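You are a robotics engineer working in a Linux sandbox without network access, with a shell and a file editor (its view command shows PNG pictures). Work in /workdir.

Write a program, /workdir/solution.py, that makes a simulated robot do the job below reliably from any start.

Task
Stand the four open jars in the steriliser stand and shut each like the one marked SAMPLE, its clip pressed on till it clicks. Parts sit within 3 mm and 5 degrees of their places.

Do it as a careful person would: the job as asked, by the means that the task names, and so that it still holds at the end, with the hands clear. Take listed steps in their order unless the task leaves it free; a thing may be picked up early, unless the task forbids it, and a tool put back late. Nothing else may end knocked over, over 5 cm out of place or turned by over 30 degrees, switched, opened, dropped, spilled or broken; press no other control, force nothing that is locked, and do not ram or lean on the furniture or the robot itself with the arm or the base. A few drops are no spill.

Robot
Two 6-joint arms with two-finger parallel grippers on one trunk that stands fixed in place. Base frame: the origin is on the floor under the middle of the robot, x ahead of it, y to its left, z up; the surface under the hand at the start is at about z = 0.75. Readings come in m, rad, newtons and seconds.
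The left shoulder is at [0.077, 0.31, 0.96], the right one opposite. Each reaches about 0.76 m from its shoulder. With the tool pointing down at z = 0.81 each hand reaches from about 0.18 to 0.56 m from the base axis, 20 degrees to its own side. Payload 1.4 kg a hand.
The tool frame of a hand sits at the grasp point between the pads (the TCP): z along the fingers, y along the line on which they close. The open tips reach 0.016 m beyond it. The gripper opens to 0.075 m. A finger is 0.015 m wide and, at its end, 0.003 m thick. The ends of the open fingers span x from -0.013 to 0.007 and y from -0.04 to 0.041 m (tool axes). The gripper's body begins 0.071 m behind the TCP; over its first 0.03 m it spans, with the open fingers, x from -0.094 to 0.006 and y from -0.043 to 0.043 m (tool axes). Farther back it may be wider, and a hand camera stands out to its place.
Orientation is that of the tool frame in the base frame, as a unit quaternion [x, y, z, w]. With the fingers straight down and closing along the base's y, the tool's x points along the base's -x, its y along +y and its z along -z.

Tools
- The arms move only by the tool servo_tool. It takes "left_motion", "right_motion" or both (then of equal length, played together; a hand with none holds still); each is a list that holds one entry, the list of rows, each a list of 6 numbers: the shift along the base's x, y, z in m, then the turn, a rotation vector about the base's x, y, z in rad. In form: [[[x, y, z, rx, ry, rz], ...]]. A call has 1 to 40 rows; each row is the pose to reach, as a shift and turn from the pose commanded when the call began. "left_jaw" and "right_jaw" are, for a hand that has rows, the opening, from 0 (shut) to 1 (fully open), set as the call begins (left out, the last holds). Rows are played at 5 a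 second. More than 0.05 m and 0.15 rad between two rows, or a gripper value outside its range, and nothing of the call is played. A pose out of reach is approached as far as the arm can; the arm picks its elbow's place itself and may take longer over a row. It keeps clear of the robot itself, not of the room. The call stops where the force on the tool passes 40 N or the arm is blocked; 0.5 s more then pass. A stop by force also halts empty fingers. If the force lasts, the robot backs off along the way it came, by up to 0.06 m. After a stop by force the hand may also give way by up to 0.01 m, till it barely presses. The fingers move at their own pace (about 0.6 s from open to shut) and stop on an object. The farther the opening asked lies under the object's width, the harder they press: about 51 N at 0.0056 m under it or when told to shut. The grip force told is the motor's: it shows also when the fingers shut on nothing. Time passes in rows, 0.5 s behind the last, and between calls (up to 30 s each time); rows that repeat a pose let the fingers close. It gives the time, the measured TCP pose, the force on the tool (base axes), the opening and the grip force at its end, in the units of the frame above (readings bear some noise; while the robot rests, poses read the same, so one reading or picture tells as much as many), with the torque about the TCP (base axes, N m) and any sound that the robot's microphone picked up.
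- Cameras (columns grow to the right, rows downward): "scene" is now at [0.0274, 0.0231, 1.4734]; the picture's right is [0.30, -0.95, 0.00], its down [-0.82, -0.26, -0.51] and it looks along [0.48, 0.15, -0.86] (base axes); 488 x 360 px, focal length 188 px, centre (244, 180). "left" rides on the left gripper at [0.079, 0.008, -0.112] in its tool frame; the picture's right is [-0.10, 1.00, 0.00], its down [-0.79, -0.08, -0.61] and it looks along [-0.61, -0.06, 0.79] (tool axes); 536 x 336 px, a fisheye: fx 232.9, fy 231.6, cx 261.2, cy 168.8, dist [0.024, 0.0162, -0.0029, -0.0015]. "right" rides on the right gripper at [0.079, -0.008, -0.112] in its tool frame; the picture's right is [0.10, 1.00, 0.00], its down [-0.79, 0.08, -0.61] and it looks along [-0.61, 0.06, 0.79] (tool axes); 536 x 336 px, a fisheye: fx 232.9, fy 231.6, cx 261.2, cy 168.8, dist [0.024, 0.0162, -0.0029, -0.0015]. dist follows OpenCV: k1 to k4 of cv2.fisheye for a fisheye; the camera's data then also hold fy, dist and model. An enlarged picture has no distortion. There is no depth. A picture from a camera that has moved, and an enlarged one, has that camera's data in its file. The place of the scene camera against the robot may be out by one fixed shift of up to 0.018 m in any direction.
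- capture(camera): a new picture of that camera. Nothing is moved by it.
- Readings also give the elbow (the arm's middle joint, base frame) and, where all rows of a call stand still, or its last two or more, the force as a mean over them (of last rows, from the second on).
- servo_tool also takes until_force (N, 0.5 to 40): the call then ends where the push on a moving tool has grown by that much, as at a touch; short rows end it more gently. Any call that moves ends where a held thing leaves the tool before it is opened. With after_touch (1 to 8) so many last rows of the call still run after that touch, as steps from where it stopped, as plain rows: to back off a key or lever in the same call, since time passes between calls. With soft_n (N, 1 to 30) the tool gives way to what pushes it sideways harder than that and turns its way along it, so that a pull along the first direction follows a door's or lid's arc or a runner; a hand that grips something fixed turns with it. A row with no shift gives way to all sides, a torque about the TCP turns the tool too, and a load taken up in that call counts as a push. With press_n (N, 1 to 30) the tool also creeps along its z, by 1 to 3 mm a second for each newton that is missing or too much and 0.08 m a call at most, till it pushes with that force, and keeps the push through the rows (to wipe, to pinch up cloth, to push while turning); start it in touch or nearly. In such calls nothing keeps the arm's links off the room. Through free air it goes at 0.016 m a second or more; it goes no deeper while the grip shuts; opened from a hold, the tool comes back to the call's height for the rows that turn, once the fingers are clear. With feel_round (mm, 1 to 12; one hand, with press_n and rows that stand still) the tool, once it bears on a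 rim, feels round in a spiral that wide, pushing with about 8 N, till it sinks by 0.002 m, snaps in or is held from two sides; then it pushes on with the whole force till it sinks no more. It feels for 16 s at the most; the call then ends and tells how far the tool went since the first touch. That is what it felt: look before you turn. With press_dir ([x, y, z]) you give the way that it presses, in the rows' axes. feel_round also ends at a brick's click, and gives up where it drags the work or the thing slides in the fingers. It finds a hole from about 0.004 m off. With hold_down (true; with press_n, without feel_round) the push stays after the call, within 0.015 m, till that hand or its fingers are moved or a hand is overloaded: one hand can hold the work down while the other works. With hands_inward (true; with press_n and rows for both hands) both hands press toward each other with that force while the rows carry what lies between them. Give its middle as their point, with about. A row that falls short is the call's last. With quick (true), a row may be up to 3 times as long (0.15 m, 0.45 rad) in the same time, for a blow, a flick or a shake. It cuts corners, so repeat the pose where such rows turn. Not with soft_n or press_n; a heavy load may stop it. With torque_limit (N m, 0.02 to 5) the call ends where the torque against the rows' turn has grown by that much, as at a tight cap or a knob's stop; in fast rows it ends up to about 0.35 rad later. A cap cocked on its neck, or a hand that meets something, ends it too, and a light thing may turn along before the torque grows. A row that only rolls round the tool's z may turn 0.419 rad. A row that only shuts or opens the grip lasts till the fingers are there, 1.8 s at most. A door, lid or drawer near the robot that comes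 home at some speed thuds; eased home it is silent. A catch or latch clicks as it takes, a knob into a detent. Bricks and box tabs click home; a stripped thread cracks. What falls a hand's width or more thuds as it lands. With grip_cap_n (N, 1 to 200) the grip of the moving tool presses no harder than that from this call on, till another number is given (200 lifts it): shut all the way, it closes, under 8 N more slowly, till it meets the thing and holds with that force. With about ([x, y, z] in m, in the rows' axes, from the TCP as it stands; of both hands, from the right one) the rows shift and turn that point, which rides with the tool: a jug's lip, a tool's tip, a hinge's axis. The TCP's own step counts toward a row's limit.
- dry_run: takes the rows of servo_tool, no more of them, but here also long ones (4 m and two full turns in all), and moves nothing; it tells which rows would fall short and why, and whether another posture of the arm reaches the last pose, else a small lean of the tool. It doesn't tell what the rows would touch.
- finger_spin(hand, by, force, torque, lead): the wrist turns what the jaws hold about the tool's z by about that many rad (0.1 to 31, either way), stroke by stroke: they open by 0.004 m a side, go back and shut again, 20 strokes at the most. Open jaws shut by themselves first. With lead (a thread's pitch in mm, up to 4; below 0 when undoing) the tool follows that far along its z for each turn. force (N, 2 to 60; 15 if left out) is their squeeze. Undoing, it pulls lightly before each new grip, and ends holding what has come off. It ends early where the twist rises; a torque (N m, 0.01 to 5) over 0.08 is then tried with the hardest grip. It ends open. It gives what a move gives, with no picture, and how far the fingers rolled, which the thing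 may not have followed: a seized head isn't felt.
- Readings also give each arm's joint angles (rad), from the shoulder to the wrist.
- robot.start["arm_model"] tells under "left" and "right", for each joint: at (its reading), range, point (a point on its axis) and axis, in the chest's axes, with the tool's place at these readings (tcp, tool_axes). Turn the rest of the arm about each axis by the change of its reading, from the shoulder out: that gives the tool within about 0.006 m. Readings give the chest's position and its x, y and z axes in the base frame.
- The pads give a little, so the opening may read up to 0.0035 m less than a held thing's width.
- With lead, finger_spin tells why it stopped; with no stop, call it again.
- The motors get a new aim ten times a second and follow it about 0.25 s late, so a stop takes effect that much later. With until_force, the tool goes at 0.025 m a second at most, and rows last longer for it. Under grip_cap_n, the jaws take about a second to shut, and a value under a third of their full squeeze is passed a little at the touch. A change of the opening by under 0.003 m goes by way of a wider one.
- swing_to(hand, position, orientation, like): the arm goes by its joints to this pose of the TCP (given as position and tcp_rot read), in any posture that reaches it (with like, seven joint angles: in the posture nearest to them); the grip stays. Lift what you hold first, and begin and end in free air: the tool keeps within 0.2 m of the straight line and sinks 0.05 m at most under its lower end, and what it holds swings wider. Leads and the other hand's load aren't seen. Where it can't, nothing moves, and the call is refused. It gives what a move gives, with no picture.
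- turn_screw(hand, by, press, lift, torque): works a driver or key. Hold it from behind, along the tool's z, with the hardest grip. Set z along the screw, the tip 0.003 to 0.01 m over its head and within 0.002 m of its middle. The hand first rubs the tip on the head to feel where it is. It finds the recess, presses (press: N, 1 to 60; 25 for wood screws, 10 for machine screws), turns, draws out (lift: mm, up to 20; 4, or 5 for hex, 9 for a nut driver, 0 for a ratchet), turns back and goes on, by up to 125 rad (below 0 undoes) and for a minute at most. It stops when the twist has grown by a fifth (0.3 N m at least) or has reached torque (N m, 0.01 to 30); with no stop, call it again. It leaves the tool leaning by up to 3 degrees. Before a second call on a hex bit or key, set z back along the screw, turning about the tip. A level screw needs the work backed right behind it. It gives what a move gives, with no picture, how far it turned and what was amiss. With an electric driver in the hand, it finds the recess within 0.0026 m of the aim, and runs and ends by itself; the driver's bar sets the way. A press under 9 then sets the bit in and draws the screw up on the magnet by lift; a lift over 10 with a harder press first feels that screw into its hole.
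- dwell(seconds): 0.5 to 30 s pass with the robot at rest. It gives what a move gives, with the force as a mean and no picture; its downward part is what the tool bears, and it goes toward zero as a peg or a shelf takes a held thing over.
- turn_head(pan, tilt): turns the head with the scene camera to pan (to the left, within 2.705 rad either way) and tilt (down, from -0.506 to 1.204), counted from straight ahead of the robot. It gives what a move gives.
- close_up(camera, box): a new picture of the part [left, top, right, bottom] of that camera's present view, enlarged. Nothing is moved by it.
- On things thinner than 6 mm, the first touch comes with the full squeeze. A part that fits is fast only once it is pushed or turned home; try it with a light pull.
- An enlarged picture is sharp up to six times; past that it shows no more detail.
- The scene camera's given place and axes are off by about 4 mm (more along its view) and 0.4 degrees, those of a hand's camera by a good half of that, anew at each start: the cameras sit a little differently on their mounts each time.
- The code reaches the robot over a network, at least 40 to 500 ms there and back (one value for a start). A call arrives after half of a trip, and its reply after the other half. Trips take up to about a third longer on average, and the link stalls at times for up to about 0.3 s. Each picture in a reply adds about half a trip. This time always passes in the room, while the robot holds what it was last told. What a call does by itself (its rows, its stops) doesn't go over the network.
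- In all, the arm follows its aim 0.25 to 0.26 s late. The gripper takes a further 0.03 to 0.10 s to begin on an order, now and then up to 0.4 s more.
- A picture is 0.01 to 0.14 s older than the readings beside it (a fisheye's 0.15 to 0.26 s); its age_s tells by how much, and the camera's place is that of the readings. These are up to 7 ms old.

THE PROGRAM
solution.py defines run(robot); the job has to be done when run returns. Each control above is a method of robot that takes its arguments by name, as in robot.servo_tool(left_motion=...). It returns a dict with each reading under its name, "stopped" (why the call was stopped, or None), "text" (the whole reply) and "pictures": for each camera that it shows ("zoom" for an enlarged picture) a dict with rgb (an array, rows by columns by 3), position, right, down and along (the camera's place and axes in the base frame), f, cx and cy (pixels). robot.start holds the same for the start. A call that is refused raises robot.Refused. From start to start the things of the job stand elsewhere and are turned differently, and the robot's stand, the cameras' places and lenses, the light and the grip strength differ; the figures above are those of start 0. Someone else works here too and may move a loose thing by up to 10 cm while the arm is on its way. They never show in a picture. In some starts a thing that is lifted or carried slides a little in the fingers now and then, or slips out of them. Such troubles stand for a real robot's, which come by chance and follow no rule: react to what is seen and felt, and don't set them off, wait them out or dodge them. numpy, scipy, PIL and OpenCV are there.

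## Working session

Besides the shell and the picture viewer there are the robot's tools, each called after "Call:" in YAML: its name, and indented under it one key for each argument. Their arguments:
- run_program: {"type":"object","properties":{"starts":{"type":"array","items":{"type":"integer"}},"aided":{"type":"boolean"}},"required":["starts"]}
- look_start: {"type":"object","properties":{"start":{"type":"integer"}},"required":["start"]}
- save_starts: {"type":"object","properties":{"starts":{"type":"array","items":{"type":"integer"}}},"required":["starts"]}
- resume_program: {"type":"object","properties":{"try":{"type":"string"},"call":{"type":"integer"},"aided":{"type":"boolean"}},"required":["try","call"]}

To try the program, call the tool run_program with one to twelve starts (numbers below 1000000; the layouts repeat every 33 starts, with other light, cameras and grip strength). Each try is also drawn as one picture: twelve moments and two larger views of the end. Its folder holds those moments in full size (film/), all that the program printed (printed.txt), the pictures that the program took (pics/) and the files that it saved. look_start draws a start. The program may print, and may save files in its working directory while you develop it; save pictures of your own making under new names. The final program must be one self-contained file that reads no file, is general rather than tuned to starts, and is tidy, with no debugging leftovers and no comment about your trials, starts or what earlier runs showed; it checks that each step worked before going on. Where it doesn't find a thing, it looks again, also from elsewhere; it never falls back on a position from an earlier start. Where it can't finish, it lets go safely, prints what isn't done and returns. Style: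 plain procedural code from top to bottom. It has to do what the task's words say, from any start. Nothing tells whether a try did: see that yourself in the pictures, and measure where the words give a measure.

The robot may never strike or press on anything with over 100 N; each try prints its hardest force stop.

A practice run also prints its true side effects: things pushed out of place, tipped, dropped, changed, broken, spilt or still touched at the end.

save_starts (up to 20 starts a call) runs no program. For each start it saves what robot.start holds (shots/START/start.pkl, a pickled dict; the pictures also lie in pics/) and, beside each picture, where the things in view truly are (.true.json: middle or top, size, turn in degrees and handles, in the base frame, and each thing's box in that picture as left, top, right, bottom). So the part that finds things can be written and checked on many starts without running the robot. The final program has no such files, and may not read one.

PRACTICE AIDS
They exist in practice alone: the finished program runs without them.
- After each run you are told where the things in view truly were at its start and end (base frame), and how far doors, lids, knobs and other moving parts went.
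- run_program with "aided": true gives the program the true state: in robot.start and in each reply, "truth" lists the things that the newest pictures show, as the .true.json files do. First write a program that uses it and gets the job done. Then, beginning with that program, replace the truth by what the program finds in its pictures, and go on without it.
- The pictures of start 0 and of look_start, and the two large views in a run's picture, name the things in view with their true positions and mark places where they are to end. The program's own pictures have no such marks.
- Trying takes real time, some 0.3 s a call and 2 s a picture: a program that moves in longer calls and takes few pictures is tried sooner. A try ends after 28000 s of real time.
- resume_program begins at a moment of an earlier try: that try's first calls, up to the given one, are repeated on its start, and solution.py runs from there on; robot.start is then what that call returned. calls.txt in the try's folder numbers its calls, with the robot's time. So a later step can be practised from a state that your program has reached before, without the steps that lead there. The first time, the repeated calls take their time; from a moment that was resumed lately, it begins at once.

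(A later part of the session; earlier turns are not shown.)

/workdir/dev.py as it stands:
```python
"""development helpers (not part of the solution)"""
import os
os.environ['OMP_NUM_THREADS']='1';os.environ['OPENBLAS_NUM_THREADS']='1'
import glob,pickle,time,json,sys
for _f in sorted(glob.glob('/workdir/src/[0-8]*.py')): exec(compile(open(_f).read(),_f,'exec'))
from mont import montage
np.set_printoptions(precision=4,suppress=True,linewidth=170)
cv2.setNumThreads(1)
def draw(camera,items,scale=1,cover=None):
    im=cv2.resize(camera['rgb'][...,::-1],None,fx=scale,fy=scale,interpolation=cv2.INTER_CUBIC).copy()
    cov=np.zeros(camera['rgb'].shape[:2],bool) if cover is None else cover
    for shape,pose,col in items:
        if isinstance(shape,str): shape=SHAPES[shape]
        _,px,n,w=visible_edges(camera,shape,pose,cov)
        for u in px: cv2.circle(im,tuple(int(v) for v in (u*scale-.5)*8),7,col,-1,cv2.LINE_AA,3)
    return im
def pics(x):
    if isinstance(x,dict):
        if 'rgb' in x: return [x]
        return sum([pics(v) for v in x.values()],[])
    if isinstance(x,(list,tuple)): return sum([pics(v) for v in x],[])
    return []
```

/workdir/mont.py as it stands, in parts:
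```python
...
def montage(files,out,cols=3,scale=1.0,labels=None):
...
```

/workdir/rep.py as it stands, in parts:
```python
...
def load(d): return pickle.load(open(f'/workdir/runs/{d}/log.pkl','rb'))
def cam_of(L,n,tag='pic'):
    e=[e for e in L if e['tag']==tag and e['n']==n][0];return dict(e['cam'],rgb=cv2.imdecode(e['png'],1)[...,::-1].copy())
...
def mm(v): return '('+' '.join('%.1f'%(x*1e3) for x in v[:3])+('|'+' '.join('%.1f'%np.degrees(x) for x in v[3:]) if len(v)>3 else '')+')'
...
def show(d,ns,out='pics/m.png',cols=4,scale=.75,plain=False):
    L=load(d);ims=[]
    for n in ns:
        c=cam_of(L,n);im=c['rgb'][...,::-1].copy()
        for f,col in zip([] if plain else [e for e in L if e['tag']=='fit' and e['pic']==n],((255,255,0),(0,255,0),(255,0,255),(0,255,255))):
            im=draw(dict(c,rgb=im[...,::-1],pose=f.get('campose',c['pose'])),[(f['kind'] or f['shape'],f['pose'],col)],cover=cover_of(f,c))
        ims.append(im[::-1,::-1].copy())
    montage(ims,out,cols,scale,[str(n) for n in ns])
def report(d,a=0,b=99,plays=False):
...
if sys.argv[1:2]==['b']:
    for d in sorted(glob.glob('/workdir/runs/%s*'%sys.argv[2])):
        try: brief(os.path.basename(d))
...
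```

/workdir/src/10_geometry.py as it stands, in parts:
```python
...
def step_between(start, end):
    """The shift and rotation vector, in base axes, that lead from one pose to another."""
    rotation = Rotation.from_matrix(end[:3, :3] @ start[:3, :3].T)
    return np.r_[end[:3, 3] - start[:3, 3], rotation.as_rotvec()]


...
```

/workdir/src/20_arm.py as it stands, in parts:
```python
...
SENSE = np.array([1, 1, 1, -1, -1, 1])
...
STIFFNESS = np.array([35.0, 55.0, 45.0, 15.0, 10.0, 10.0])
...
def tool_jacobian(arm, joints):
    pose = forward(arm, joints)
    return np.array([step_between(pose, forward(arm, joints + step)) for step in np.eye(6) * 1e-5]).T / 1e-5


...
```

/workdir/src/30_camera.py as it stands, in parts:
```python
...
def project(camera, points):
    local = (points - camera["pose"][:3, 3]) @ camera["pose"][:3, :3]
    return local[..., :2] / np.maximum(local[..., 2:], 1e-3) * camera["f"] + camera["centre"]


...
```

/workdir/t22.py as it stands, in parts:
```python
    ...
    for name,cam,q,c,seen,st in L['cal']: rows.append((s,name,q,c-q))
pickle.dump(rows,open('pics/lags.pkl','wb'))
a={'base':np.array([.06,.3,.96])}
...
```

View /workdir/pics/m.png

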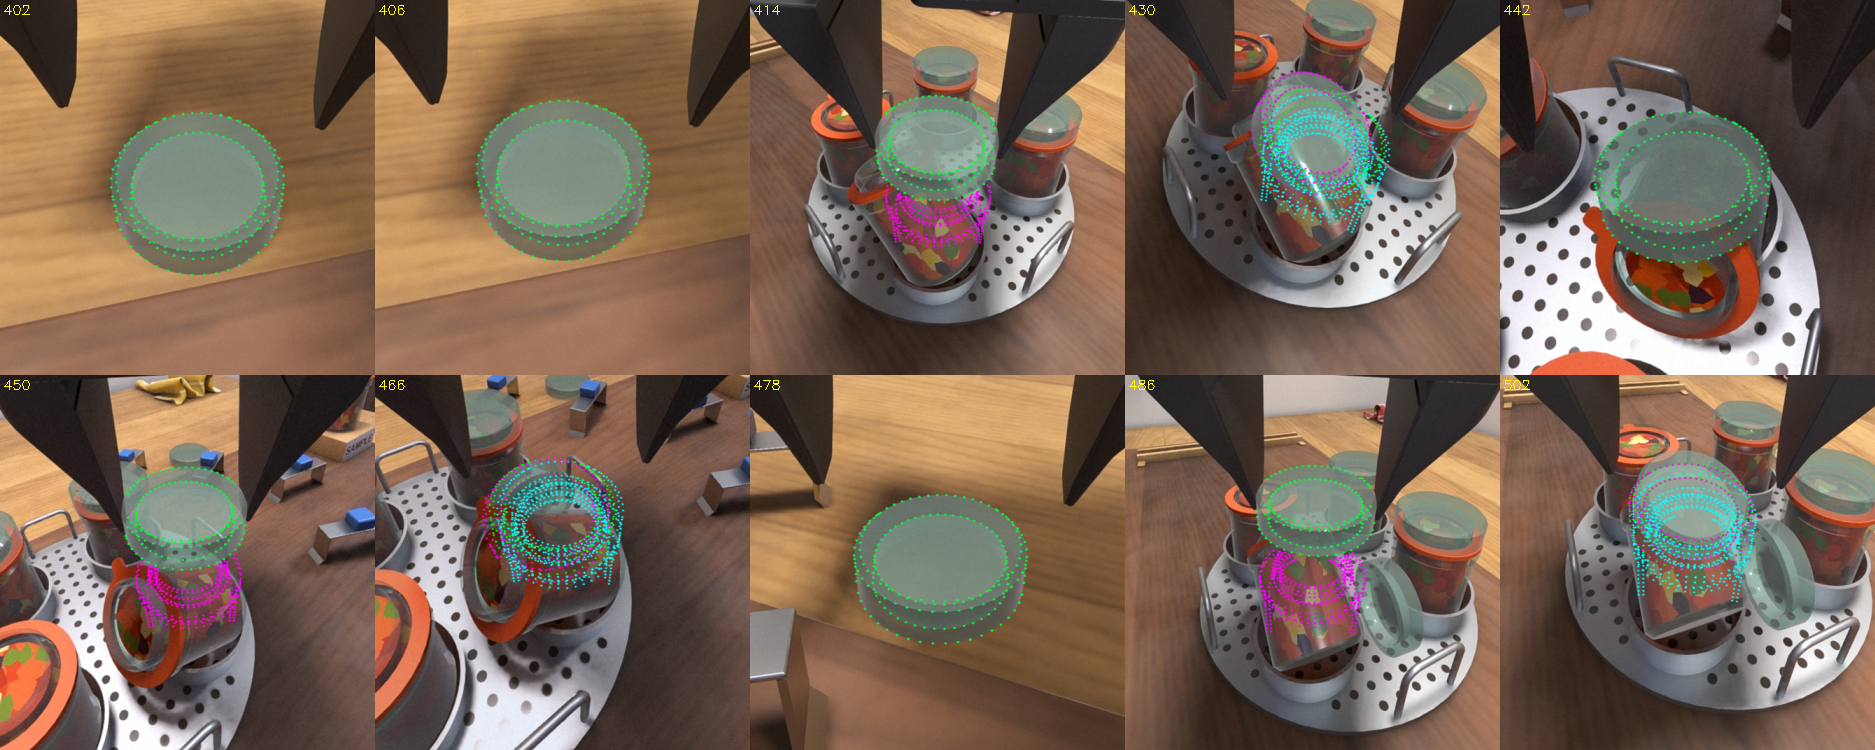

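```bash
cd /workdir && python3 - <<'E'
from rep import *
L=load('019_start3')
vs=[e for e in L if e['tag']=='view' and 330<e['n']<440];print([e['n'] for e in vs])
ims=[]
for e in vs:
    c=cam_of(L,e['n'],'view');u=project(c,np.array([.41,.11,.8])).astype(int);ims.append(c['rgb'][u[1]-170:u[1]+170,u[0]-200:u[0]+200,::-1].copy())
montage(ims,'pics/m.png',4,1,[str(e['n']) for e in vs])
report('019_start3',10,11,True)
E
```

```text
[331, 365, 398, 438]

#10 n365 t744 lid left 20° [ 349. -169.  762.]->[460. 169. 832.] SEAT cost 0.8 cpu 0
  play 366 travel 34 (314.7 -112.3 925.3) [-11.  20. -25.  -9.  21.  -9.] w74.6 0.0
  play 367 arrive 18 (348.4 -165.8 814.9) [  5.  23.  24. -27. -19.  17.] w74.6 0.0
  play 368 hand_view 1 (348.7 -165.6 814.7) [  3.  23.  23. -27. -15.  15.] w74.6 0.0
  fit369 refit lid 0.81 (-0.2 -1.2 3.9|-0.9 -0.6 -0.1)
  fit369 refit lid 0.81 (-0.2 -1.2 4.0|-0.9 -0.5 -0.1)
  creep (-1.2 -1.2 -29.9) (1.8 -1.7 -2.3) (-1.4 0.3 -1.5) (-0.8 1.9 -2.0) (0.1 0.5 0.1) rot [-0.4 -0.8  0. ]
  play 374 set_jaws 5 (347.8 -167.6 784.5) [  3.  19.  -2. -11. -10.   6.] w56.9 0.0
  play 375 rise 7 (347.9 -167.3 788.4) [ -1. -41.  -2.  22.  -0.   1.] w56.9 0.3
  took True 56.9
  play 376 travel 24 (457.9 167.9 867.0) [  9. -44.  26. -33.  17.   7.] w56.9 0.3
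  play 377 arrive 15 (458.0 169.7 866.8) [  6.  18.  17. -32. -20.  13.] w56.9 0.3
  play 378 hand_view 1 (457.9 169.7 866.6) [  6.  18.  17. -32. -20.  13.] w56.9 0.3
  holes 379 (0.2 0.3 -0.1|0.1 -0.2 -0.1)
  fit379 held_part lid 0.66 (-0.0 -0.0 0.2|0.1 -1.0 0.0)
  fit379 held_part lid 0.66 (-0.0 -0.0 0.2|0.2 -1.0 -0.0)
  fit379 stack_foot None 0.57 (-0.2 -0.1 0.2|0.0 0.0 0.0)
  creep (2.3 -0.4 -24.5) (0.3 -0.1 -6.3) (-0.7 -0.0 -1.2) rot [ 0.7  1.8 -0.1]
  creep (-0.7 -0.0 -7.7) (-1.2 1.6 -2.2) (-0.9 -0.4 1.0) (-0.9 -0.1 0.8) rot [ 0.8  1.1 -0.1]
  creep (-0.9 -0.1 -3.2) (-0.3 -0.1 -1.2) (-0.5 -0.4 -1.0) rot [ 0.7  0.8 -0.1]
  play 387 set_jaws 5 (460.6 169.3 832.5) [  2.  20.  -1. -12.  -9.   4.] w74.9 0.3
  play 388 rise 8 (452.1 172.0 882.3) [  1. -39.  -0.  15.  -0.   2.] w74.9 0.0
  play 389 hand_view 1 (452.3 171.8 884.0) [  1. -34.  -0.  15.   0.   2.] w74.9 0.0
  holes 390 (0.0 -0.0 0.7|0.1 -0.3 -0.2)
  fit390 stack_foot None 0.44 (-0.2 0.2 0.5|0.0 0.0 0.0)
  fit390 refit lid 0.73 (0.1 0.1 0.0|0.3 -0.3 -0.3)
  fit390 refit lid 0.73 (0.3 0.1 -0.1|0.2 -0.4 -0.0)
  put True (460.1 169.3 832.8) (-1.0 1.6 0.3)
  play 391 travel 26 (177.9 478.4 997.9) [ 12. -20.  17.  20. -17. -17.] w74.9 0.0
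  play 392 arrive 15 (180.6 480.4 1000.5) [  8.  16.  18. -24. -21.  11.] w74.9 0.0

#11 n398 t809 lid right 14° [ 587. -197.  750.]->[366.  71. 832.] SEAT cost 0.9 cpu 0
  play 399 travel 27 (535.6 -203.9 933.9) [  9.  56. -56.  16. -18. -18.] w75.0 0.0
  play 400 arrive 18 (583.5 -196.8 804.6) [ 10.  38.  -2. -13. -19.  13.] w75.0 0.0
  play 401 hand_view 1 (583.5 -197.7 803.1) [ 10.  37.  -4. -10. -14.  13.] w75.0 0.0
  fit402 refit lid 0.71 (-3.6 -2.4 -3.4|-1.1 0.5 -0.0)
  fit402 refit lid 0.71 (-3.7 -2.4 -3.4|-1.0 0.6 0.1)
  play 403 travel 13 (580.4 -199.9 809.3) [  9.  13.  -3.  17. -16.   1.] w75.0 0.0
  play 404 arrive 15 (580.0 -198.3 802.3) [  8.  34.  13. -27. -15.  17.] w75.0 0.0
  play 405 hand_view 1 (580.0 -198.3 802.0) [  8.  34.  11. -25. -15.  17.] w75.0 0.0
  fit406 refit lid 0.72 (-0.2 0.1 -0.1|0.1 0.0 -0.0)
  fit406 refit lid 0.72 (-0.2 0.1 -0.1|0.1 0.1 -0.2)
  creep (0.6 0.3 -36.3) (-0.4 -1.1 -4.7) (-0.1 -0.8 -0.9) rot [ 0.3 -0.  -0.1]
  play 409 set_jaws 5 (580.9 -197.2 766.4) [  4.  26.   1. -24. -17.   4.] w57.0 0.0
  play 410 rise 7 (576.4 -200.2 766.5) [  2. -59.   3.   6.  -1.   2.] w57.0 0.3
  took True 57.0
  play 411 travel 23 (360.9 60.1 866.0) [ 13. -31. -23. -32.  21.  12.] w57.0 0.3
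  play 412 arrive 15 (364.4 68.5 864.4) [  9.  20.  12. -33. -19.  14.] w57.0 0.3
  play 413 hand_view 1 (364.4 69.4 864.1) [  5.  19.  12. -31. -11.  14.] w57.0 0.3
  holes 414 (-0.6 0.8 0.6|0.2 -0.1 0.0)
  fit414 held_part lid 0.65 (0.2 0.3 -0.6|0.2 0.2 0.0)
  fit414 held_part lid 0.64 (0.3 0.4 -0.6|0.3 0.1 0.0)
  fit414 stack_foot None 0.22 (1.2 -0.4 0.1|0.0 0.0 0.0)
  creep (1.0 1.7 -21.2) (1.8 -1.0 -7.2) (-1.5 -3.7 -7.0) (-0.4 -7.6 -2.6) (-0.1 -10.4 -0.9) (-0.6 -11.3 -1.1) (-0.9 -12.7 -1.0) rot [-0.9  2.8 -2.1]
  creep (-0.9 -12.7 -7.5) (-0.4 -13.6 -7.7) (-1.1 -13.5 -7.4) (-1.6 -14.8 -6.9) (-0.8 -15.5 -6.5) rot [ 0.6  4.9 -2.6]
  creep (-0.8 -15.5 -10.5) (-0.8 -17.1 -9.8) (0.0 -17.8 -9.0) rot [ 2.   6.4 -3.1]
  play 427 set_jaws 5 (368.5 85.3 822.1) [ -9.  27.   0.   5. -38.   8.] w75.0 0.3
  play 428 rise 8 (361.8 81.7 874.8) [  1. -41.  -1.  18.  -5.   0.] w75.0 0.0
  play 429 hand_view 1 (361.8 81.7 874.9) [  1. -40.  -1.  18.  -5.   0.] w75.0 0.0
  holes 430 (2.0 -1.4 2.0|0.3 0.1 -0.2)
  fit430 stack_foot None 0.21 (-0.4 -0.5 0.0|0.0 0.0 0.0)
  fit430 refit lid 0.30 (-0.1 3.4 0.2|3.9 2.3 -0.3)
  fit430 refit lid 0.53 (-1.8 11.3 3.4|21.4 5.5 -0.6)
  put False (364.5 82.1 835.9) (-1.0 10.6 3.4)
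  play 431 travel 33 (180.6 -479.8 1000.0) [-10. -21.  14.  22.  16.  14.] w75.0 0.0
  play 432 arrive 15 (182.1 -482.2 1001.3) [  7.   9.  23. -27. -18.  14.] w75.0 0.0
```

View /workdir/pics/m.png

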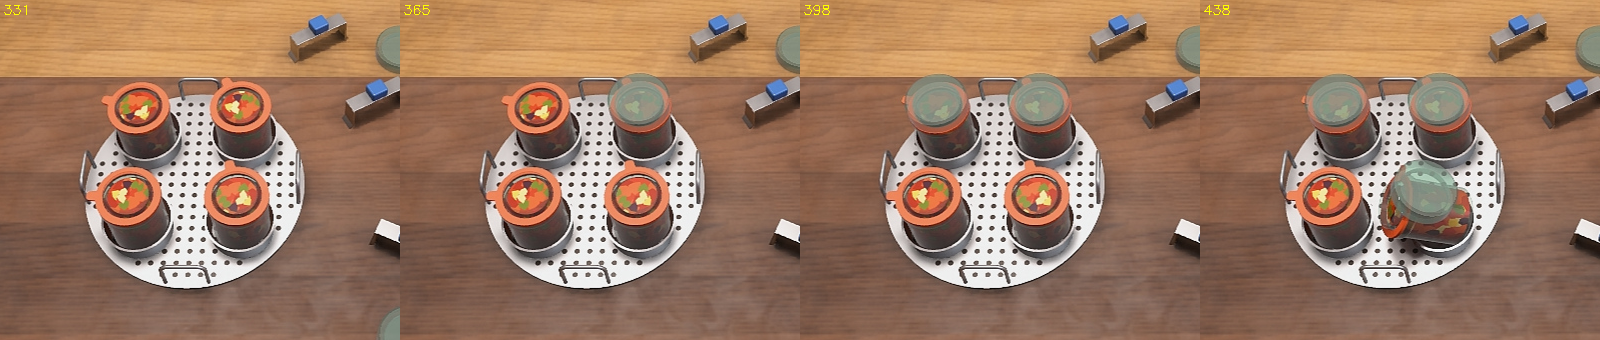

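```bash
cd /workdir && cat > t26.py <<'E'
from rep import *
rows=[]
for d in sorted(glob.glob('runs/%s*'%sys.argv[1])):
    d=os.path.basename(d);L=load(d);arms,_=pickle.loads([e for e in L if e['tag']=='state'][0]['state']);A={a['name']:a for a in arms}
    stopped=False
    for e in L:
        if e['tag']=='call' and e['stopped']: break
        if e['tag']=='play' and e['by'] in('travel','rise','arrive'):
            a=A[e['arm']];lev=tool_jacobian(a,e['joints'])[2]
            rows.append([int(d.split('start')[1]),a['side'],['travel','rise','arrive'].index(e['by']),e['load'],*lev,*e['lag'],*e['joints']])
R=np.array(rows);pickle.dump(R,open('pics/lags.pkl','wb'))
for j in range(6):
    lev=-R[:,4+j];lag=(R[:,10+j]-R[:,4+j]*R[:,3]/STIFFNESS[j])*1e3
    print('joint',j)
    edges=np.quantile(lev,[0,.15,.3,.5,.7,.85,1]) if j in(1,2,3) else [-9,9]
    for lo,hi in zip(edges,edges[1:]):
      for heavy in(0,1):
        m=(lev>=lo)&(lev<=hi)&((R[:,3]>1)==heavy);ar=m&(R[:,2]==2);ot=m&(R[:,2]<2)&(lag*SENSE[j]<-3)
        if ar.sum()>2 and ot.sum()>2: print('  lever %.2f-%.2f'%(lo,hi),'jar' if heavy else '   ','arrive n%d %.0f±%.0f'%(ar.sum(),np.median(lag[ar]),lag[ar].std()),'against n%d'%ot.sum(),np.quantile(lag[ot],[.1,.5,.9]).round())
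E
python3 t26.py 019
```

```text
joint 0
  lever -9.00-9.00     arrive n270 8±12 against n134 [-11.  -8.  -5.]
  lever -9.00-9.00 jar arrive n21 8±2 against n18 [-10.  -8.  -5.]
joint 1
  lever 0.15-0.20     arrive n51 14±7 against n52 [-24. -20. -17.]
  lever 0.20-0.26     arrive n49 15±4 against n42 [-27. -22. -17.]
  lever 0.26-0.38     arrive n50 21±5 against n52 [-37. -31. -21.]
  lever 0.26-0.38 jar arrive n6 21±2 against n7 [-37. -35. -22.]
  lever 0.38-0.45     arrive n47 23±48 against n40 [-47. -40. -31.]
  lever 0.38-0.45 jar arrive n8 23±3 against n5 [-46. -38. -28.]
  lever 0.45-0.49     arrive n37 26±6 against n31 [-48. -39. -27.]
  lever 0.49-0.61     arrive n36 29±14 against n37 [-45. -40. -21.]
  lever 0.49-0.61 jar arrive n3 26±6 against n7 [-54. -49. -44.]
joint 2
  lever 0.07-0.20     arrive n39 15±6 against n6 [-25. -15.  -4.]
  lever 0.20-0.22     arrive n53 15±3 against n6 [-19. -10.  -4.]
  lever 0.22-0.25     arrive n47 15±5 against n35 [-46. -18.  -8.]
  lever 0.22-0.25 jar arrive n5 21±7 against n6 [-21. -14.  -4.]
  lever 0.25-0.28     arrive n50 12±47 against n39 [-36. -21.  -9.]
  lever 0.25-0.28 jar arrive n4 15±4 against n5 [-31.  -5.  -4.]
  lever 0.28-0.31     arrive n44 12±9 against n22 [-42. -10.  -4.]
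  lever 0.28-0.31 jar arrive n3 14±6 against n3 [-18. -17.  -6.]
  lever 0.31-0.39     arrive n37 9±10 against n13 [-27. -14.  -5.]
  lever 0.31-0.39 jar arrive n6 12±5 against n4 [-18. -13.  -9.]
joint 3
  lever -0.15--0.04     arrive n46 -23±6 against n44 [ 9. 21. 26.]
  lever -0.04--0.03     arrive n46 -22±3 against n48 [11. 16. 21.]
  lever -0.03-0.00     arrive n48 -22±5 against n53 [ 9. 16. 26.]
  lever -0.03-0.00 jar arrive n6 -20±6 against n13 [14. 22. 29.]
  lever 0.00-0.03     arrive n55 -22±13 against n47 [11. 20. 59.]
  lever 0.03-0.07     arrive n39 -22±6 against n27 [ 8. 22. 73.]
  lever 0.03-0.07 jar arrive n4 -35±6 against n7 [ 8. 10. 15.]
  lever 0.07-0.20     arrive n36 -20±5 against n26 [15. 19. 29.]
joint 4
  lever -9.00-9.00     arrive n270 -19±5 against n163 [ 9. 18. 22.]
  lever -9.00-9.00 jar arrive n21 -17±3 against n18 [11. 19. 24.]
joint 5
  lever -9.00-9.00     arrive n270 15±3 against n161 [-19. -14.  -8.]
  lever -9.00-9.00 jar arrive n21 15±3 against n17 [-19. -15.  -6.]
```

```bash
cd /workdir && python3 - <<'E'
from rep import *
show('019_start5',[274,286,293],'pics/a.png',cols=3,scale=1,plain=True)
L=load('019_start20');ns=[e['n'] for e in L if e['tag']=='pic' and 490<e['n']<560];print(ns);show('019_start20',ns[1:4],'pics/b.png',cols=3,scale=1,plain=True)
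cv2.imwrite('pics/m.png',np.vstack([cv2.imread('pics/a.png'),cv2.imread('pics/b.png')]))
report('019_start20',11,12,True)
for e in L:
    if e['tag']=='call' and e['n'] in(428,430,75): print(e['text'][:900])
E
```

```text
[494, 504, 520, 532, 536]

#11 n395 t812 ring left 0° [384. 402. 776.]->[460.  83. 830.] SEAT cost 0.2 cpu 0
  play 396 travel 18 (369.4 420.1 999.5) [ -5.  28. -28.  25.  19.  12.] w18.8 0.0
  play 397 arrive 19 (371.9 424.0 828.2) [ 11.  24.  18. -29. -22.  12.] w18.8 0.0
  play 398 hand_view 1 (372.2 424.0 828.0) [ 11.  24.  18. -27. -21.  12.] w18.8 0.0
  fit399 refit ring 0.90 (-1.9 6.4 -0.6|0.7 0.8 -1.0)
  fit399 refit ring 0.90 (-1.9 6.4 -0.6|0.8 0.8 -0.9)
  play 400 travel 13 (367.1 429.7 829.1) [  9.  27. -18.  19.  25.  -9.] w18.8 0.0
  play 401 arrive 15 (369.0 430.9 825.3) [  9.  24.  11. -21. -21.  16.] w18.8 0.0
  play 402 hand_view 1 (369.1 430.9 825.2) [  9.  23.  11. -20. -20.  17.] w18.8 0.0
  fit403 refit ring 0.89 (-0.2 -0.2 -0.3|-0.1 0.0 -0.1)
  fit403 refit ring 0.89 (-0.2 -0.2 -0.3|-0.1 0.0 -0.1)
  creep (0.2 -0.5 -35.0) (1.3 0.4 -6.4) (1.2 0.4 -0.9) rot [ 0.2  0.  -0. ]
  play 406 set_jaws 5 (368.6 429.5 791.0) [  4.  24.   0. -33.  -6.  17.] w5.9 0.0
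  play 407 rise 7 (378.8 405.6 801.5) [  2. -38.   3.  20.  -2.  -0.] w5.9 0.0
  took True 5.9
  play 408 travel 22 (456.9 81.2 866.7) [-10.  24. -11.  15.  19.  16.] w5.9 0.0
  play 409 arrive 15 (459.1 83.4 863.0) [  9.  23.  14. -24. -19.  18.] w5.9 0.0
  play 410 hand_view 1 (459.3 83.8 863.0) [  7.  23.  13. -24. -17.  18.] w5.9 0.0
  holes 411 (-1.8 -0.3 -0.2|0.0 0.2 -0.2)
  fit411 held_part ring 0.94 (0.4 0.2 -0.3|-0.6 0.8 -0.8)
  fit411 held_part ring 0.93 (0.5 0.1 -0.3|-0.7 0.8 -0.9)
  fit411 stack_foot None 0.61 (0.9 -0.0 0.2|0.0 0.0 0.0)
  creep (-0.1 -1.1 -20.4) (0.1 -0.4 -3.7) (-1.3 0.2 -3.1) (0.1 -0.1 0.5) rot [ 0.3 -0.  -0.4]
  play 415 set_jaws 5 (460.8 83.2 841.0) [  4.  24.  -1. -10. -19.   6.] w18.8 0.0
  play 416 rise 8 (459.4 108.7 891.9) [  0. -41.   8.  20.  -1.   0.] w18.8 0.0
  play 417 hand_view 1 (459.2 109.0 892.0) [ -0. -40.   8.  20.  -1.   0.] w18.8 0.0
  holes 418 (-1.3 0.3 1.6|0.2 0.2 -0.4)
  fit418 stack_foot None 0.64 (0.3 -0.1 -0.0|0.0 0.0 0.0)
  fit418 refit ring 0.91 (-0.0 0.1 0.0|0.3 0.3 -0.1)
  fit418 refit ring 0.91 (-0.0 0.1 0.0|0.3 0.4 -0.1)
  put True (461.3 83.1 829.5) (-0.2 1.2 0.0)
  play 419 travel 28 (177.8 480.0 999.7) [ 14. -24.  17.   4. -20. -17.] w18.8 0.0
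  play 420 arrive 15 (180.2 481.0 1000.6) [  9.  10.  21. -28. -22.  17.] w18.8 0.0

#12 n426 t869 lid right 25° [ 630. -153.  762.]->[557. -15. 832.] SEAT cost 1.7 cpu 0
  play 427 travel 29 (589.2 -157.0 925.3) [  5. -23.  45.  27. -11.  17.] w74.9 0.0
  !! 428 stopped in row 3 (right hand): the force on the tool passed its limit at 40 N (the readings are from after the stop); the commanded pose is now the measured one []
  play 429 arrive 17 (567.4 -164.6 877.4) [  1. -39. -72. -32.   0.  -0.] w74.9 0.0
  took False 74.9
  !! 430 stopped in row 5 (right hand): the force on the tool passed its limit at 40 N (the readings are from after the stop); the commanded pose is now the measured one []
  play 431 travel 29 (565.7 -164.8 878.4) [ -0. -40.  19. -20.  -0.   1.] w74.9 0.0
time_s: 176.1
left_position: [0.4954, 0.245, 0.8679]
left_tcp_rot: [-0.013, 0.956, -0.013, 0.293]
left_contact_force: [-0.8, 0.1, -0.2]
left_torque: [0.02, 0.01, 0.03]
left_gripper_width: 0.0
left_finger_force: 37.6
left_joint angles: [0.133, 0.372, 0.0, 1.911, 0.265, 1.627, 0.141]
left_elbow: [0.1749, 0.2851, 1.2061]
right_position: [0.1739, -0.4843, 1.0028]
right_tcp_rot: [0.503, 0.863, -0.024, 0.048]
right_contact_force: [-1.0, -0.8, 1.1]
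right_torque: [0.06, 0.01, -0.01]
right_gripper_width: 0.0749
right_finger_force: 0.1
right_joint angles: [-1.026, -0.138, 0.0, 1.85, 1.323, 1.567, 0.03]
right_elbow: [0.0519, -0.2859, 1.2219]
left joints allow a turn about the tool's z of: [2.269, -1.92]
chest position: [0.0, 0.0001, 0.9599]
chest axes: [[1.0, 0.0, 0.0], [0.0, 1.0, 0.0], [0.0, 0.0, 1.0]]
head pan, tilt: [0.0, 1.028]
stopped in row 7 (left hand): the held thing left the tool; the com
time_s: 878.8
left_position: [0.1772, 0.5008, 0.9997]
left_tcp_rot: [-0.491, 0.871, 0.003, 0.021]
left_contact_force: [-0.2, -0.2, -0.2]
left_torque: [-0.01, 0.03, -0.02]
left_gripper_width: 0.0188
left_finger_force: 0.0
left_joint angles: [-1.049, -0.017, 0.0, 1.759, 1.361, 1.553, -0.023]
left_elbow: [0.0681, 0.313, 1.2242]
right_position: [0.5893, -0.1341, 0.9307]
right_tcp_rot: [-0.076, 0.972, 0.067, 0.213]
right_contact_force: [-25.5, -7.0, -9.6]
right_torque: [0.08, -0.18, 0.0]
right_gripper_width: 0.0749
right_finger_force: 0.0
right_joint angles: [0.279, 1.045, 0.0, 0.471, 1.176, 1.525, 0.134]
right_elbow: [0.299, -0.231, 1.0929]
right joints allow a turn about the tool's z of: [1.92, -2.269]
chest position: [0.0, 0.0001, 0.9599]
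chest axes: [[1.0, 0.0, 0.0], [0.0, 1.0, 0.0], [0.0, 0.0, 1.0]]
head pan, tilt: [0.0, 1.028]
stops so far: 1, the hardest at 40 N
stopped in row 3 (right
time_s: 881.2
left_position: [0.1771, 0.5008, 0.9998]
left_tcp_rot: [-0.491, 0.871, 0.003, 0.021]
left_contact_force: [0.4, -0.2, -0.8]
left_torque: [-0.01, 0.02, -0.01]
left_gripper_width: 0.0188
left_finger_force: 0.1
left_joint angles: [-1.051, -0.017, 0.0, 1.759, 1.361, 1.553, -0.023]
left_elbow: [0.0681, 0.313, 1.2242]
right_position: [0.5699, -0.1399, 0.9046]
right_tcp_rot: [-0.075, 0.983, 0.057, 0.159]
right_contact_force: [1.0, 1.1, -0.7]
right_torque: [-0.03, 0.05, -0.02]
right_gripper_width: 0.0749
right_finger_force: 0.1
right_joint angles: [0.279, 1.058, 0.0, 0.529, 1.218, 1.524, 0.133]
right_elbow: [0.2997, -0.2309, 1.0889]
right joints allow a turn about the tool's z of: [1.92, -2.269]
chest position: [0.0, 0.0001, 0.9599]
chest axes: [[1.0, 0.0, 0.0], [0.0, 1.0, 0.0], [0.0, 0.0, 1.0]]
head pan, tilt: [0.0, 1.028]
stops so far: 2, the hardest at 40 N
stopped in row 5 (right
```

View /workdir/pics/m.png

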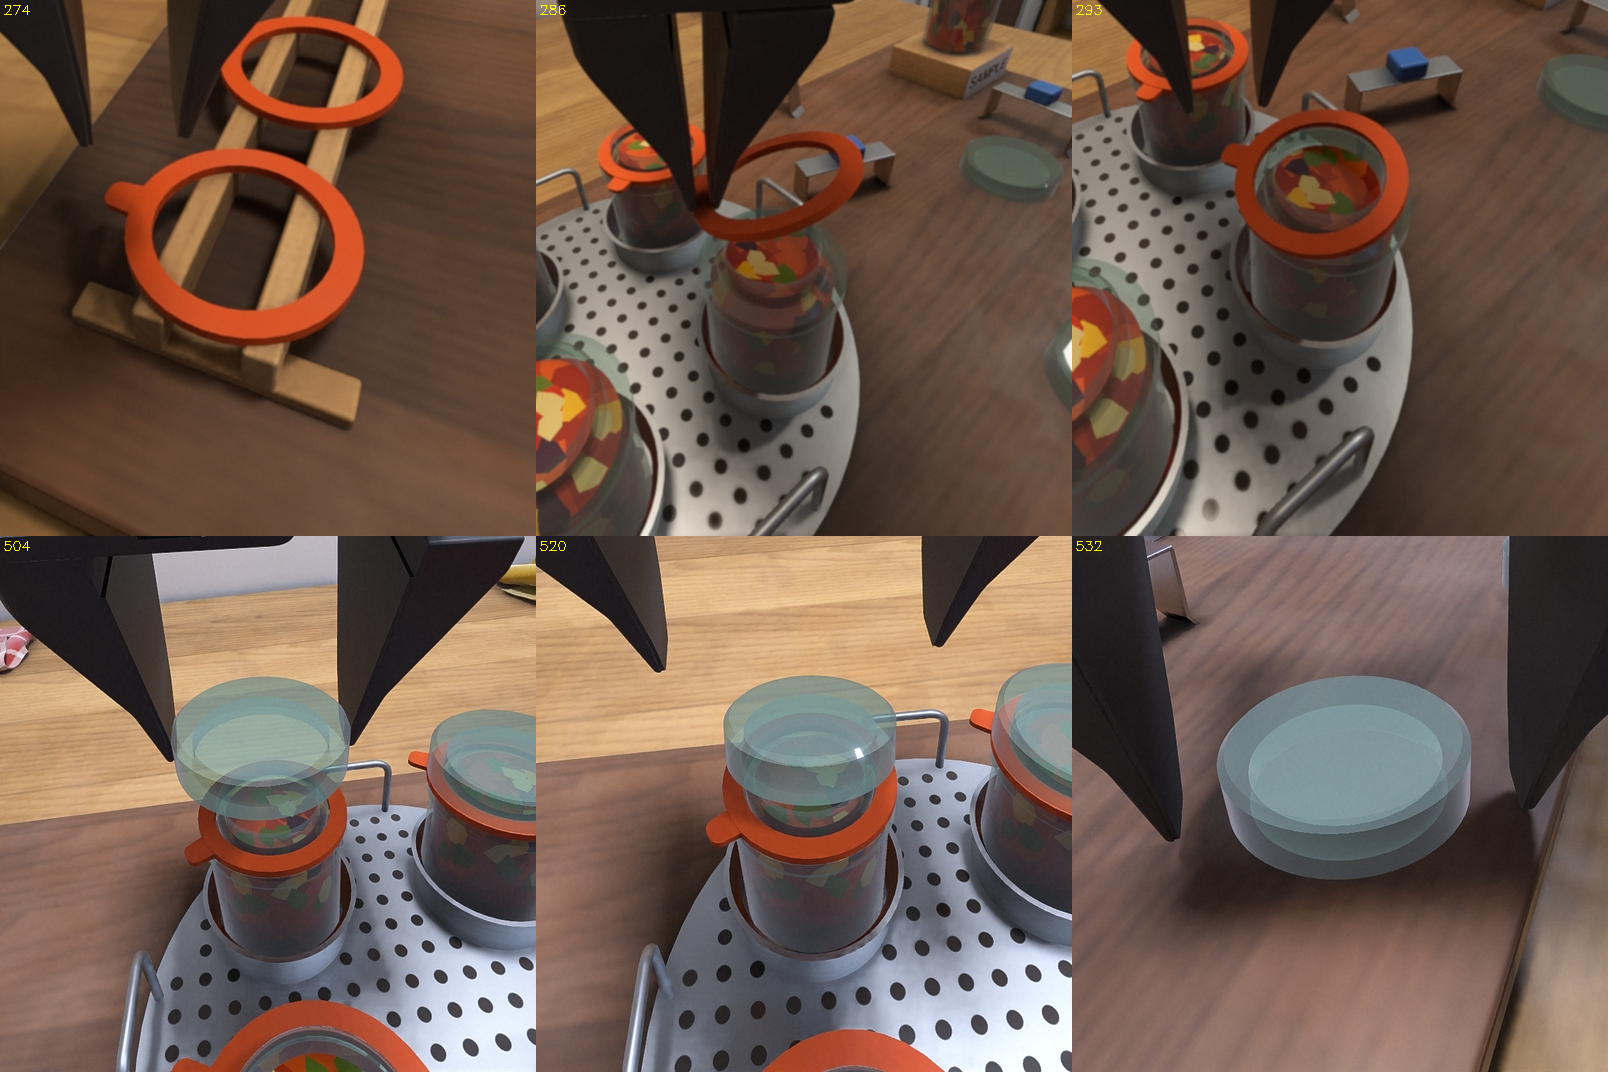

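```bash
cd /workdir && python3 - <<'E'
from rep import *
L=load('019_start20')
for e in L:
    if e['tag']=='play' and 500<e['n']<512: print(e['n'],e['by'],mm(e['tip'][:3,3]),(e['joints']*1e3).round(),(e['lag']*1e3).round())
    if e['tag']=='state' and e['n'] in(395,490): print(e['n'],pickle.loads(e['state'])[0][0]['lag'])
L=load('019_start7')
for e in L:
    if e['tag']=='play' and 199<e['n']<212: print(e['n'],e['by'],mm(e['tip'][:3,3]),(e['joints']*1e3).round(),(e['lag']*1e3).round())
    if e['tag']=='call' and e['stopped']: print(e['stopped'],e['r']['left_contact_force'],[l for l in e['text'].split('\n') if 'left_elbow' in l])
report('019_start7',4,5)
report('019_start2',3,5)
report('019_start2',22,23)
report('019_start20',0,2)
E
```

```text
395 [ 0.0097  0.0055  0.0088 -0.0225 -0.0208  0.0163]
490 [ 0.0092  0.004   0.0132 -0.0256 -0.0208  0.0166]
501 travel (556.5 84.2 878.0) [-429.  912.  830. 1017.  181.  386.] [ 23.  13.  33. -25.  -4.  26.]
502 arrive (553.6 82.6 865.5) [-427.  894.  910.  954.  159.  384.] [ 20.  30.  19. -54. -39.  28.]
503 hand_view (553.6 82.8 865.0) [-426.  895.  911.  953.  159.  386.] [ 20.  29.  18. -53. -39.  26.]
505 creep (555.2 81.7 848.4) [-413.  931.  906.  933.  129.  407.] [ 22.  31.   3. -61. -44.  26.]
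506 creep (562.0 78.7 845.1) [-409.  946.  894.  910.  120.  414.] [ 23.  29.   9. -57. -46.  25.]
507 creep (560.9 77.4 842.8) [-414.  951.  894.  911.  124.  414.] [ 12.  31.  -1. -18. -17.   9.]
508 creep (561.6 79.1 842.4) [-408.  951.  894.  911.  118.  412.] [ 22.  32.  -2. -17. -44.  11.]
509 creep (561.5 77.1 842.1) [-414.  955.  889.  912.  124.  412.] [ 13.  30.   3. -19. -20.   9.]
510 creep (563.1 78.5 842.9) [-408.  957.  882.  914.  118.  412.] [ 21.  29.   5. -20. -41.   9.]
511 creep (562.3 76.1 839.5) [-413.  970.  871.  919.  119.  414.] [ 12.  34.   9. -23. -34.   7.]
200 travel (374.5 558.2 1001.3) [ 660.  624.  907. 1508.   -2.    5.] [-187.  417. -487.   22.   33.  -19.]
201 arrive (404.9 580.5 884.9) [ 670.  604. 1414.  867.  -30.   12.] [-179.  353. -320. -106.   35.    6.]
202 hand_view (404.9 580.4 884.8) [ 670.  604. 1414.  867.  -30.   12.] [-179.  353. -321. -106.   35.    6.]
204 creep (403.5 588.6 860.1) [ 876.  650. 1545.  663. -594.  -59.] [-206.  264. -130. -348.   53.   77.]
205 creep (381.2 599.0 855.1) [ 1074.   904.  1398.   857. -1245.  -489.] [ -197.   179.   146. -1111.    47.   644.]
stopped in row 6 (left hand): the arm was blocked (forearm on something outside); the commanded pose is now the measured one [0.2, 5.0, 2.3] ['left_elbow: [0.1717, 0.505, 1.1151]']
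207 creep (376.8 590.1 869.7) [ 1070.   943.  1276.  1133. -1259.  -679.] [  2.   1.  -7.  16.   2. -12.]
208 set_jaws (376.8 590.2 869.5) [ 1070.   943.  1276.  1134. -1259.  -686.] [ 2.  1. -7. 15.  2. -5.]
209 rise (373.7 583.5 898.4) [ 1068.   880.  1277.  1213. -1259.  -681.] [  1. -40.  -1.  17.   0.  -5.]
stopped in row 7 (left hand): the arm was blocked; the commanded pose is now the measured one [0.3, 4.6, 1.8] ['left_elbow: [0.1651, 0.491, 1.1349]']
211 travel (377.1 586.8 946.5) [ 1065.   846.  1141.  1384. -1260.  -681.] [ 0. -0.  0.  0.  0.  0.]

#4 n199 t408 ring left 20° [531. 532. 776.]->[560. 119. 830.] SEAT cost 1.1 cpu 0
  fit203 refit ring 0.93 (-1.0 1.5 -0.3|0.4 0.3 0.2)
  fit203 refit ring 0.93 (-1.1 1.5 -0.3|0.4 0.3 0.3)
  !! 206 stopped in row 6 (left hand): the arm was blocked (forearm on something outside); the commanded pose is now the measured one []
  creep (110.7 -25.2 -93.3) (112.2 -33.4 -68.6) (134.4 -43.8 -63.6) (138.9 -34.9 -78.2) rot [45.4 43.9 11.8]
  took False 18.7
  !! 210 stopped in row 7 (left hand): the arm was blocked; the commanded pose is now the measured one []

#5 n217 t433 ring left 20° [530. 534. 776.]->[560. 119. 830.] SEAT cost 1.0 cpu 0
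  fit221 refit ring 0.92 (0.1 -0.6 0.6|-0.1 -0.1 0.0)
  fit221 refit ring 0.93 (0.1 -0.6 0.6|-0.0 -0.1 -0.2)
  creep (-5.5 -3.9 -38.1) (-7.6 -0.4 -7.3) (-4.5 -2.3 -1.5) (-4.6 -2.2 -1.2) (-4.8 -2.0 -1.1) (-4.4 -2.4 -0.8) (-4.9 -1.7 -0.7) rot [-0.6  1.   0.2]
  took False 18.7

#3 n165 t355 jar left 119° [636. 337. 775.]->[280. 344. 789.] rest cost 12.1 cpu 5
  fit169 refit jar 0.52 (1.6 -0.4 1.5|-0.7 0.0 0.0)
  fit169 refit jar 0.52 (1.5 -0.4 1.5|-0.2 0.0 0.1)
  creep (3.4 0.8 -53.7) (-0.2 0.4 -6.9) (1.7 0.6 2.0) (2.1 0.5 6.9) (-0.6 0.1 6.3) rot [-0.1  0.8  0. ]
  took False 75.0

#4 n183 t396 jar left 119° [638. 337. 776.]->[280. 344. 789.] rest cost 13.1 cpu 5
  fit187 refit jar 0.47 (2.0 0.6 2.1|-0.3 0.1 -0.1)
  fit187 refit jar 0.39 (-0.7 0.5 1.9|-0.5 -0.7 0.0)
  creep (9.4 3.0 -25.6) (0.8 0.6 -8.7) (-0.4 0.6 -2.3) (2.9 0.0 6.2) (2.6 0.5 6.4) (2.6 0.3 6.4) (1.8 0.4 6.4) rot [ 0.3  0.4 -0.7]
  took False 75.0

#5 n203 t441 jar left 119° [640. 337. 779.]->[280. 344. 789.] rest cost 13.2 cpu 5
  fit207 refit jar 0.50 (-1.7 -0.6 -0.6|-0.4 -0.3 0.3)
  fit207 refit jar 0.50 (-1.4 -0.5 -0.7|4.1 -0.1 0.4)
  creep (4.9 0.6 -43.3) (-1.5 0.4 -12.6) (0.7 0.5 -0.0) rot [-0.1 -0.3 -0.2]
  took True 53.1
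  fit215 held_part jar 0.43 (0.4 0.5 -1.5|0.1 -0.1 -0.1)
  fit215 held_part jar 0.43 (0.3 0.5 -1.5|0.1 -0.1 -0.1)
  creep (-0.3 0.0 -33.5) (3.8 1.1 -5.4) (1.5 -1.0 -0.3) (0.2 0.1 0.1) rot [ 0.5  0.8 -0. ]
  creep (0.2 0.1 -3.9) (0.3 -0.1 -2.1) (0.4 -0.0 -1.3) rot [ 0.5  0.5 -0. ]
  fit224 refit jar 0.47 (2.0 -2.8 1.7|0.3 0.6 -0.7)
  fit224 refit jar 0.46 (2.1 -3.0 1.2|0.8 0.4 -0.5)
  put True (282.4 340.8 790.4) (-125.6 135.4 25.4)

#22 n757 t1545 clip right 44° [625.  -9. 749.]->[505. 110. 819.] SEAT cost 4.5 cpu 0
  fit761 refit clip 0.58 (-4.6 -1.7 -3.6|-3.3 1.9 -0.4)
  fit761 refit clip 0.56 (-4.6 -1.7 -3.6|-3.3 2.0 -0.2)
  creep (39.2 13.7 -128.2) (41.6 13.3 -123.1) (53.0 5.6 -82.3) (50.4 12.2 -82.7) (51.2 5.6 -84.0) (50.1 11.4 -82.5) (50.9 5.6 -84.5) rot [-1.2 -9.9 -2.1]
  took False 36.0

#23 n777 t1577 clip right 46° [620. -11. 746.]->[505. 110. 819.] SEAT cost 4.5 cpu 0
  fit781 refit clip 0.64 (4.6 -0.6 2.3|0.8 -0.5 0.0)
  fit781 refit clip 0.64 (4.6 -0.6 2.3|0.7 -0.4 -0.0)
  creep (39.6 5.4 -77.5) (27.0 5.1 -60.0) (27.3 5.3 -41.0) (30.9 8.1 -24.7) (33.0 7.8 -22.3) (33.8 9.1 -23.1) (34.9 9.9 -24.3) rot [  1.7  18.1 -12.1]
  took False 36.0
  fit17 mount_by_fingertips None 0.94 (0.7 1.5 1.0|0.0 0.0 0.0)
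  fit41 mount_by_fingertips None 0.94 (-0.4 2.0 -1.9|0.0 0.0 0.0)

#0 n67 t152 jar left 29° [499. 234. 761.]->[556. -16. 765.] SEAT cost 1.9 cpu 2
  fit71 refit jar 0.55 (0.0 1.6 -0.9|1.5 -1.0 -0.3)
  fit71 refit jar 0.55 (0.1 1.6 -0.9|1.5 -1.0 -0.1)
  creep (-0.0 -0.0 -40.0) (0.9 0.4 -3.9) (0.5 -0.4 -1.2) rot [ 0.  -1.   0.1]
  !! 75 stopped in row 7 (left hand): the held thing left the tool; the commanded pose is now the measured one []
  took True 0.0
  put False (498.8 235.8 760.0) (34.4 154.6 -5.0)

#1 n88 t199 jar right 29° [323. 219. 761.]->[556. -16. 765.] SEAT cost 1.9 cpu 2
  fit92 refit jar 0.53 (-1.0 3.7 7.3|1.5 -0.2 -0.3)
  fit92 refit jar 0.54 (-1.1 3.5 7.3|1.4 -0.1 0.4)
  fit96 refit jar 0.54 (0.2 0.5 0.6|0.2 -0.2 0.1)
  fit96 refit jar 0.54 (0.2 0.5 0.6|0.2 -0.2 0.1)
  creep (0.7 -0.1 -35.8) (1.6 0.9 -8.6) (-1.4 -1.8 -2.1) (-1.0 -5.9 -2.7) (-4.8 -8.7 -5.1) (-4.9 -10.5 -4.7) (-5.5 -12.0 -0.4) rot [-1.   1.5 -0.9]
  took False 74.9

#2 n112 t258 jar left 40° [686. 227. 749.]->[556. -16. 765.] SEAT cost 3.8 cpu 2
  fit116 refit jar 0.57 (0.8 1.8 -1.6|0.6 -1.1 1.0)
  fit116 refit jar 0.57 (0.9 1.8 -1.6|0.6 -1.2 0.8)
  creep (2.5 0.5 -38.2) (-0.2 -0.1 -4.5) (2.0 0.4 4.7) (1.5 0.0 5.8) (-3.1 0.2 4.3) (-1.7 0.1 5.3) (-1.3 0.5 5.2) rot [ 1.2 -1.2  0. ]
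  took False 74.9
```

```bash
cd /workdir && cat > t27.py <<'E'
from rep import *
# creep steps with a large overshoot, and overall statistics per joint
S=[]
for d in sorted(glob.glob('runs/%s*'%sys.argv[1])):
    d=os.path.basename(d);L=load(d);prev={};tg=None;hist=[]
    for e in L:
        if e['tag']=='call' and e['stopped'] and 'start20' in d: break
        if e['tag']=='creep': tg=e['target'];hist=[]
        if e['tag']=='play':
            p=prev.get(e['arm'])
            if e['by']=='creep' and p is not None:
                m=step_between(e['tip'],tg)[:3];m0=step_between(p['tip'],tg)[:3]
                hist.append('%s n%d j2 %.2f j3 %.2f miss %s->%s dq %s lag %s'%(d[4:],e['n'],e['joints'][1],e['joints'][2],mm(m0),mm(m),((e['joints']-p['joints'])*1e3).round(),(e['lag']*1e3).round()))
                if m[2]>.0035 and m0[2]<0 and abs(m0[2])<.05: print('\n'.join(hist[-2:]));print()
            prev[e['arm']]=e
E
python3 t27.py 019
```

```text
start18 n209 j2 0.89 j3 1.01 miss (-1.0 0.0 -2.6)->(-0.3 1.0 -1.5) dq [-0.  2. -0. -1. -5.  2.] lag [  4.  26.   0.  -9. -19.  18.]
start18 n210 j2 0.90 j3 1.01 miss (-0.3 1.0 -1.5)->(1.2 -0.2 4.0) dq [ 1. 12.  2. -0. -0.  5.] lag [ 8. 18. -2. -9. -9. 15.]

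start2 n189 j2 1.20 j3 0.79 miss (0.8 0.6 -8.7)->(-0.4 0.6 -2.3) dq [ -0.  13.   1. -17.  -0.   0.] lag [  4.  40.  -1. -12.  -7.   7.]
start2 n190 j2 1.21 j3 0.80 miss (-0.4 0.6 -2.3)->(2.9 0.0 6.2) dq [ 2. 11.  7. -2.  0. -2.] lag [ 7. 32. -7. -6. -7.  9.]

start2 n567 j2 0.74 j3 1.21 miss (6.9 -0.9 -6.3)->(3.7 -1.9 4.8) dq [  6.  23.   2. -20.  -0.   9.] lag [  8.   8.  -3. -35.  -5.  14.]

start2 n606 j2 0.83 j3 1.03 miss (-0.6 0.3 -27.3)->(0.6 1.4 -6.9) dq [ -1.  44.   3. -18.  -5.   0.] lag [  4.  16.  -3. -22.  -1.   6.]
start2 n607 j2 0.85 j3 1.04 miss (0.6 1.4 -6.9)->(1.3 0.7 3.7) dq [  2.  18.  11. -16.  -3.   0.] lag [ 10.  12. -11. -12.  -4.   6.]

start5 n73 j2 0.91 j3 1.16 miss (0.3 0.0 -4.9)->(-1.8 0.4 -2.4) dq [  0.   6.   1. -14.   0.   7.] lag [  3.  31.  -1. -19.  -7.  14.]
start5 n74 j2 0.92 j3 1.16 miss (-1.8 0.4 -2.4)->(-0.2 0.4 4.2) dq [-0. 13. -2.  1. -0.  0.] lag [  4.  22.   2. -11.  -7.   5.]

start7 n497 j2 1.16 j3 0.80 miss (1.5 -0.6 -27.5)->(-1.7 1.5 -11.0) dq [ 16.  33.   1. -38. -59.  15.] lag [ 13.  37.  -1. -15. -22.  19.]
start7 n498 j2 1.18 j3 0.80 miss (-1.7 1.5 -11.0)->(0.9 -1.1 4.6) dq [ 4. 26. -1.  0. -7.  9.] lag [ 10.  27.   1. -10. -18.  12.]
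```

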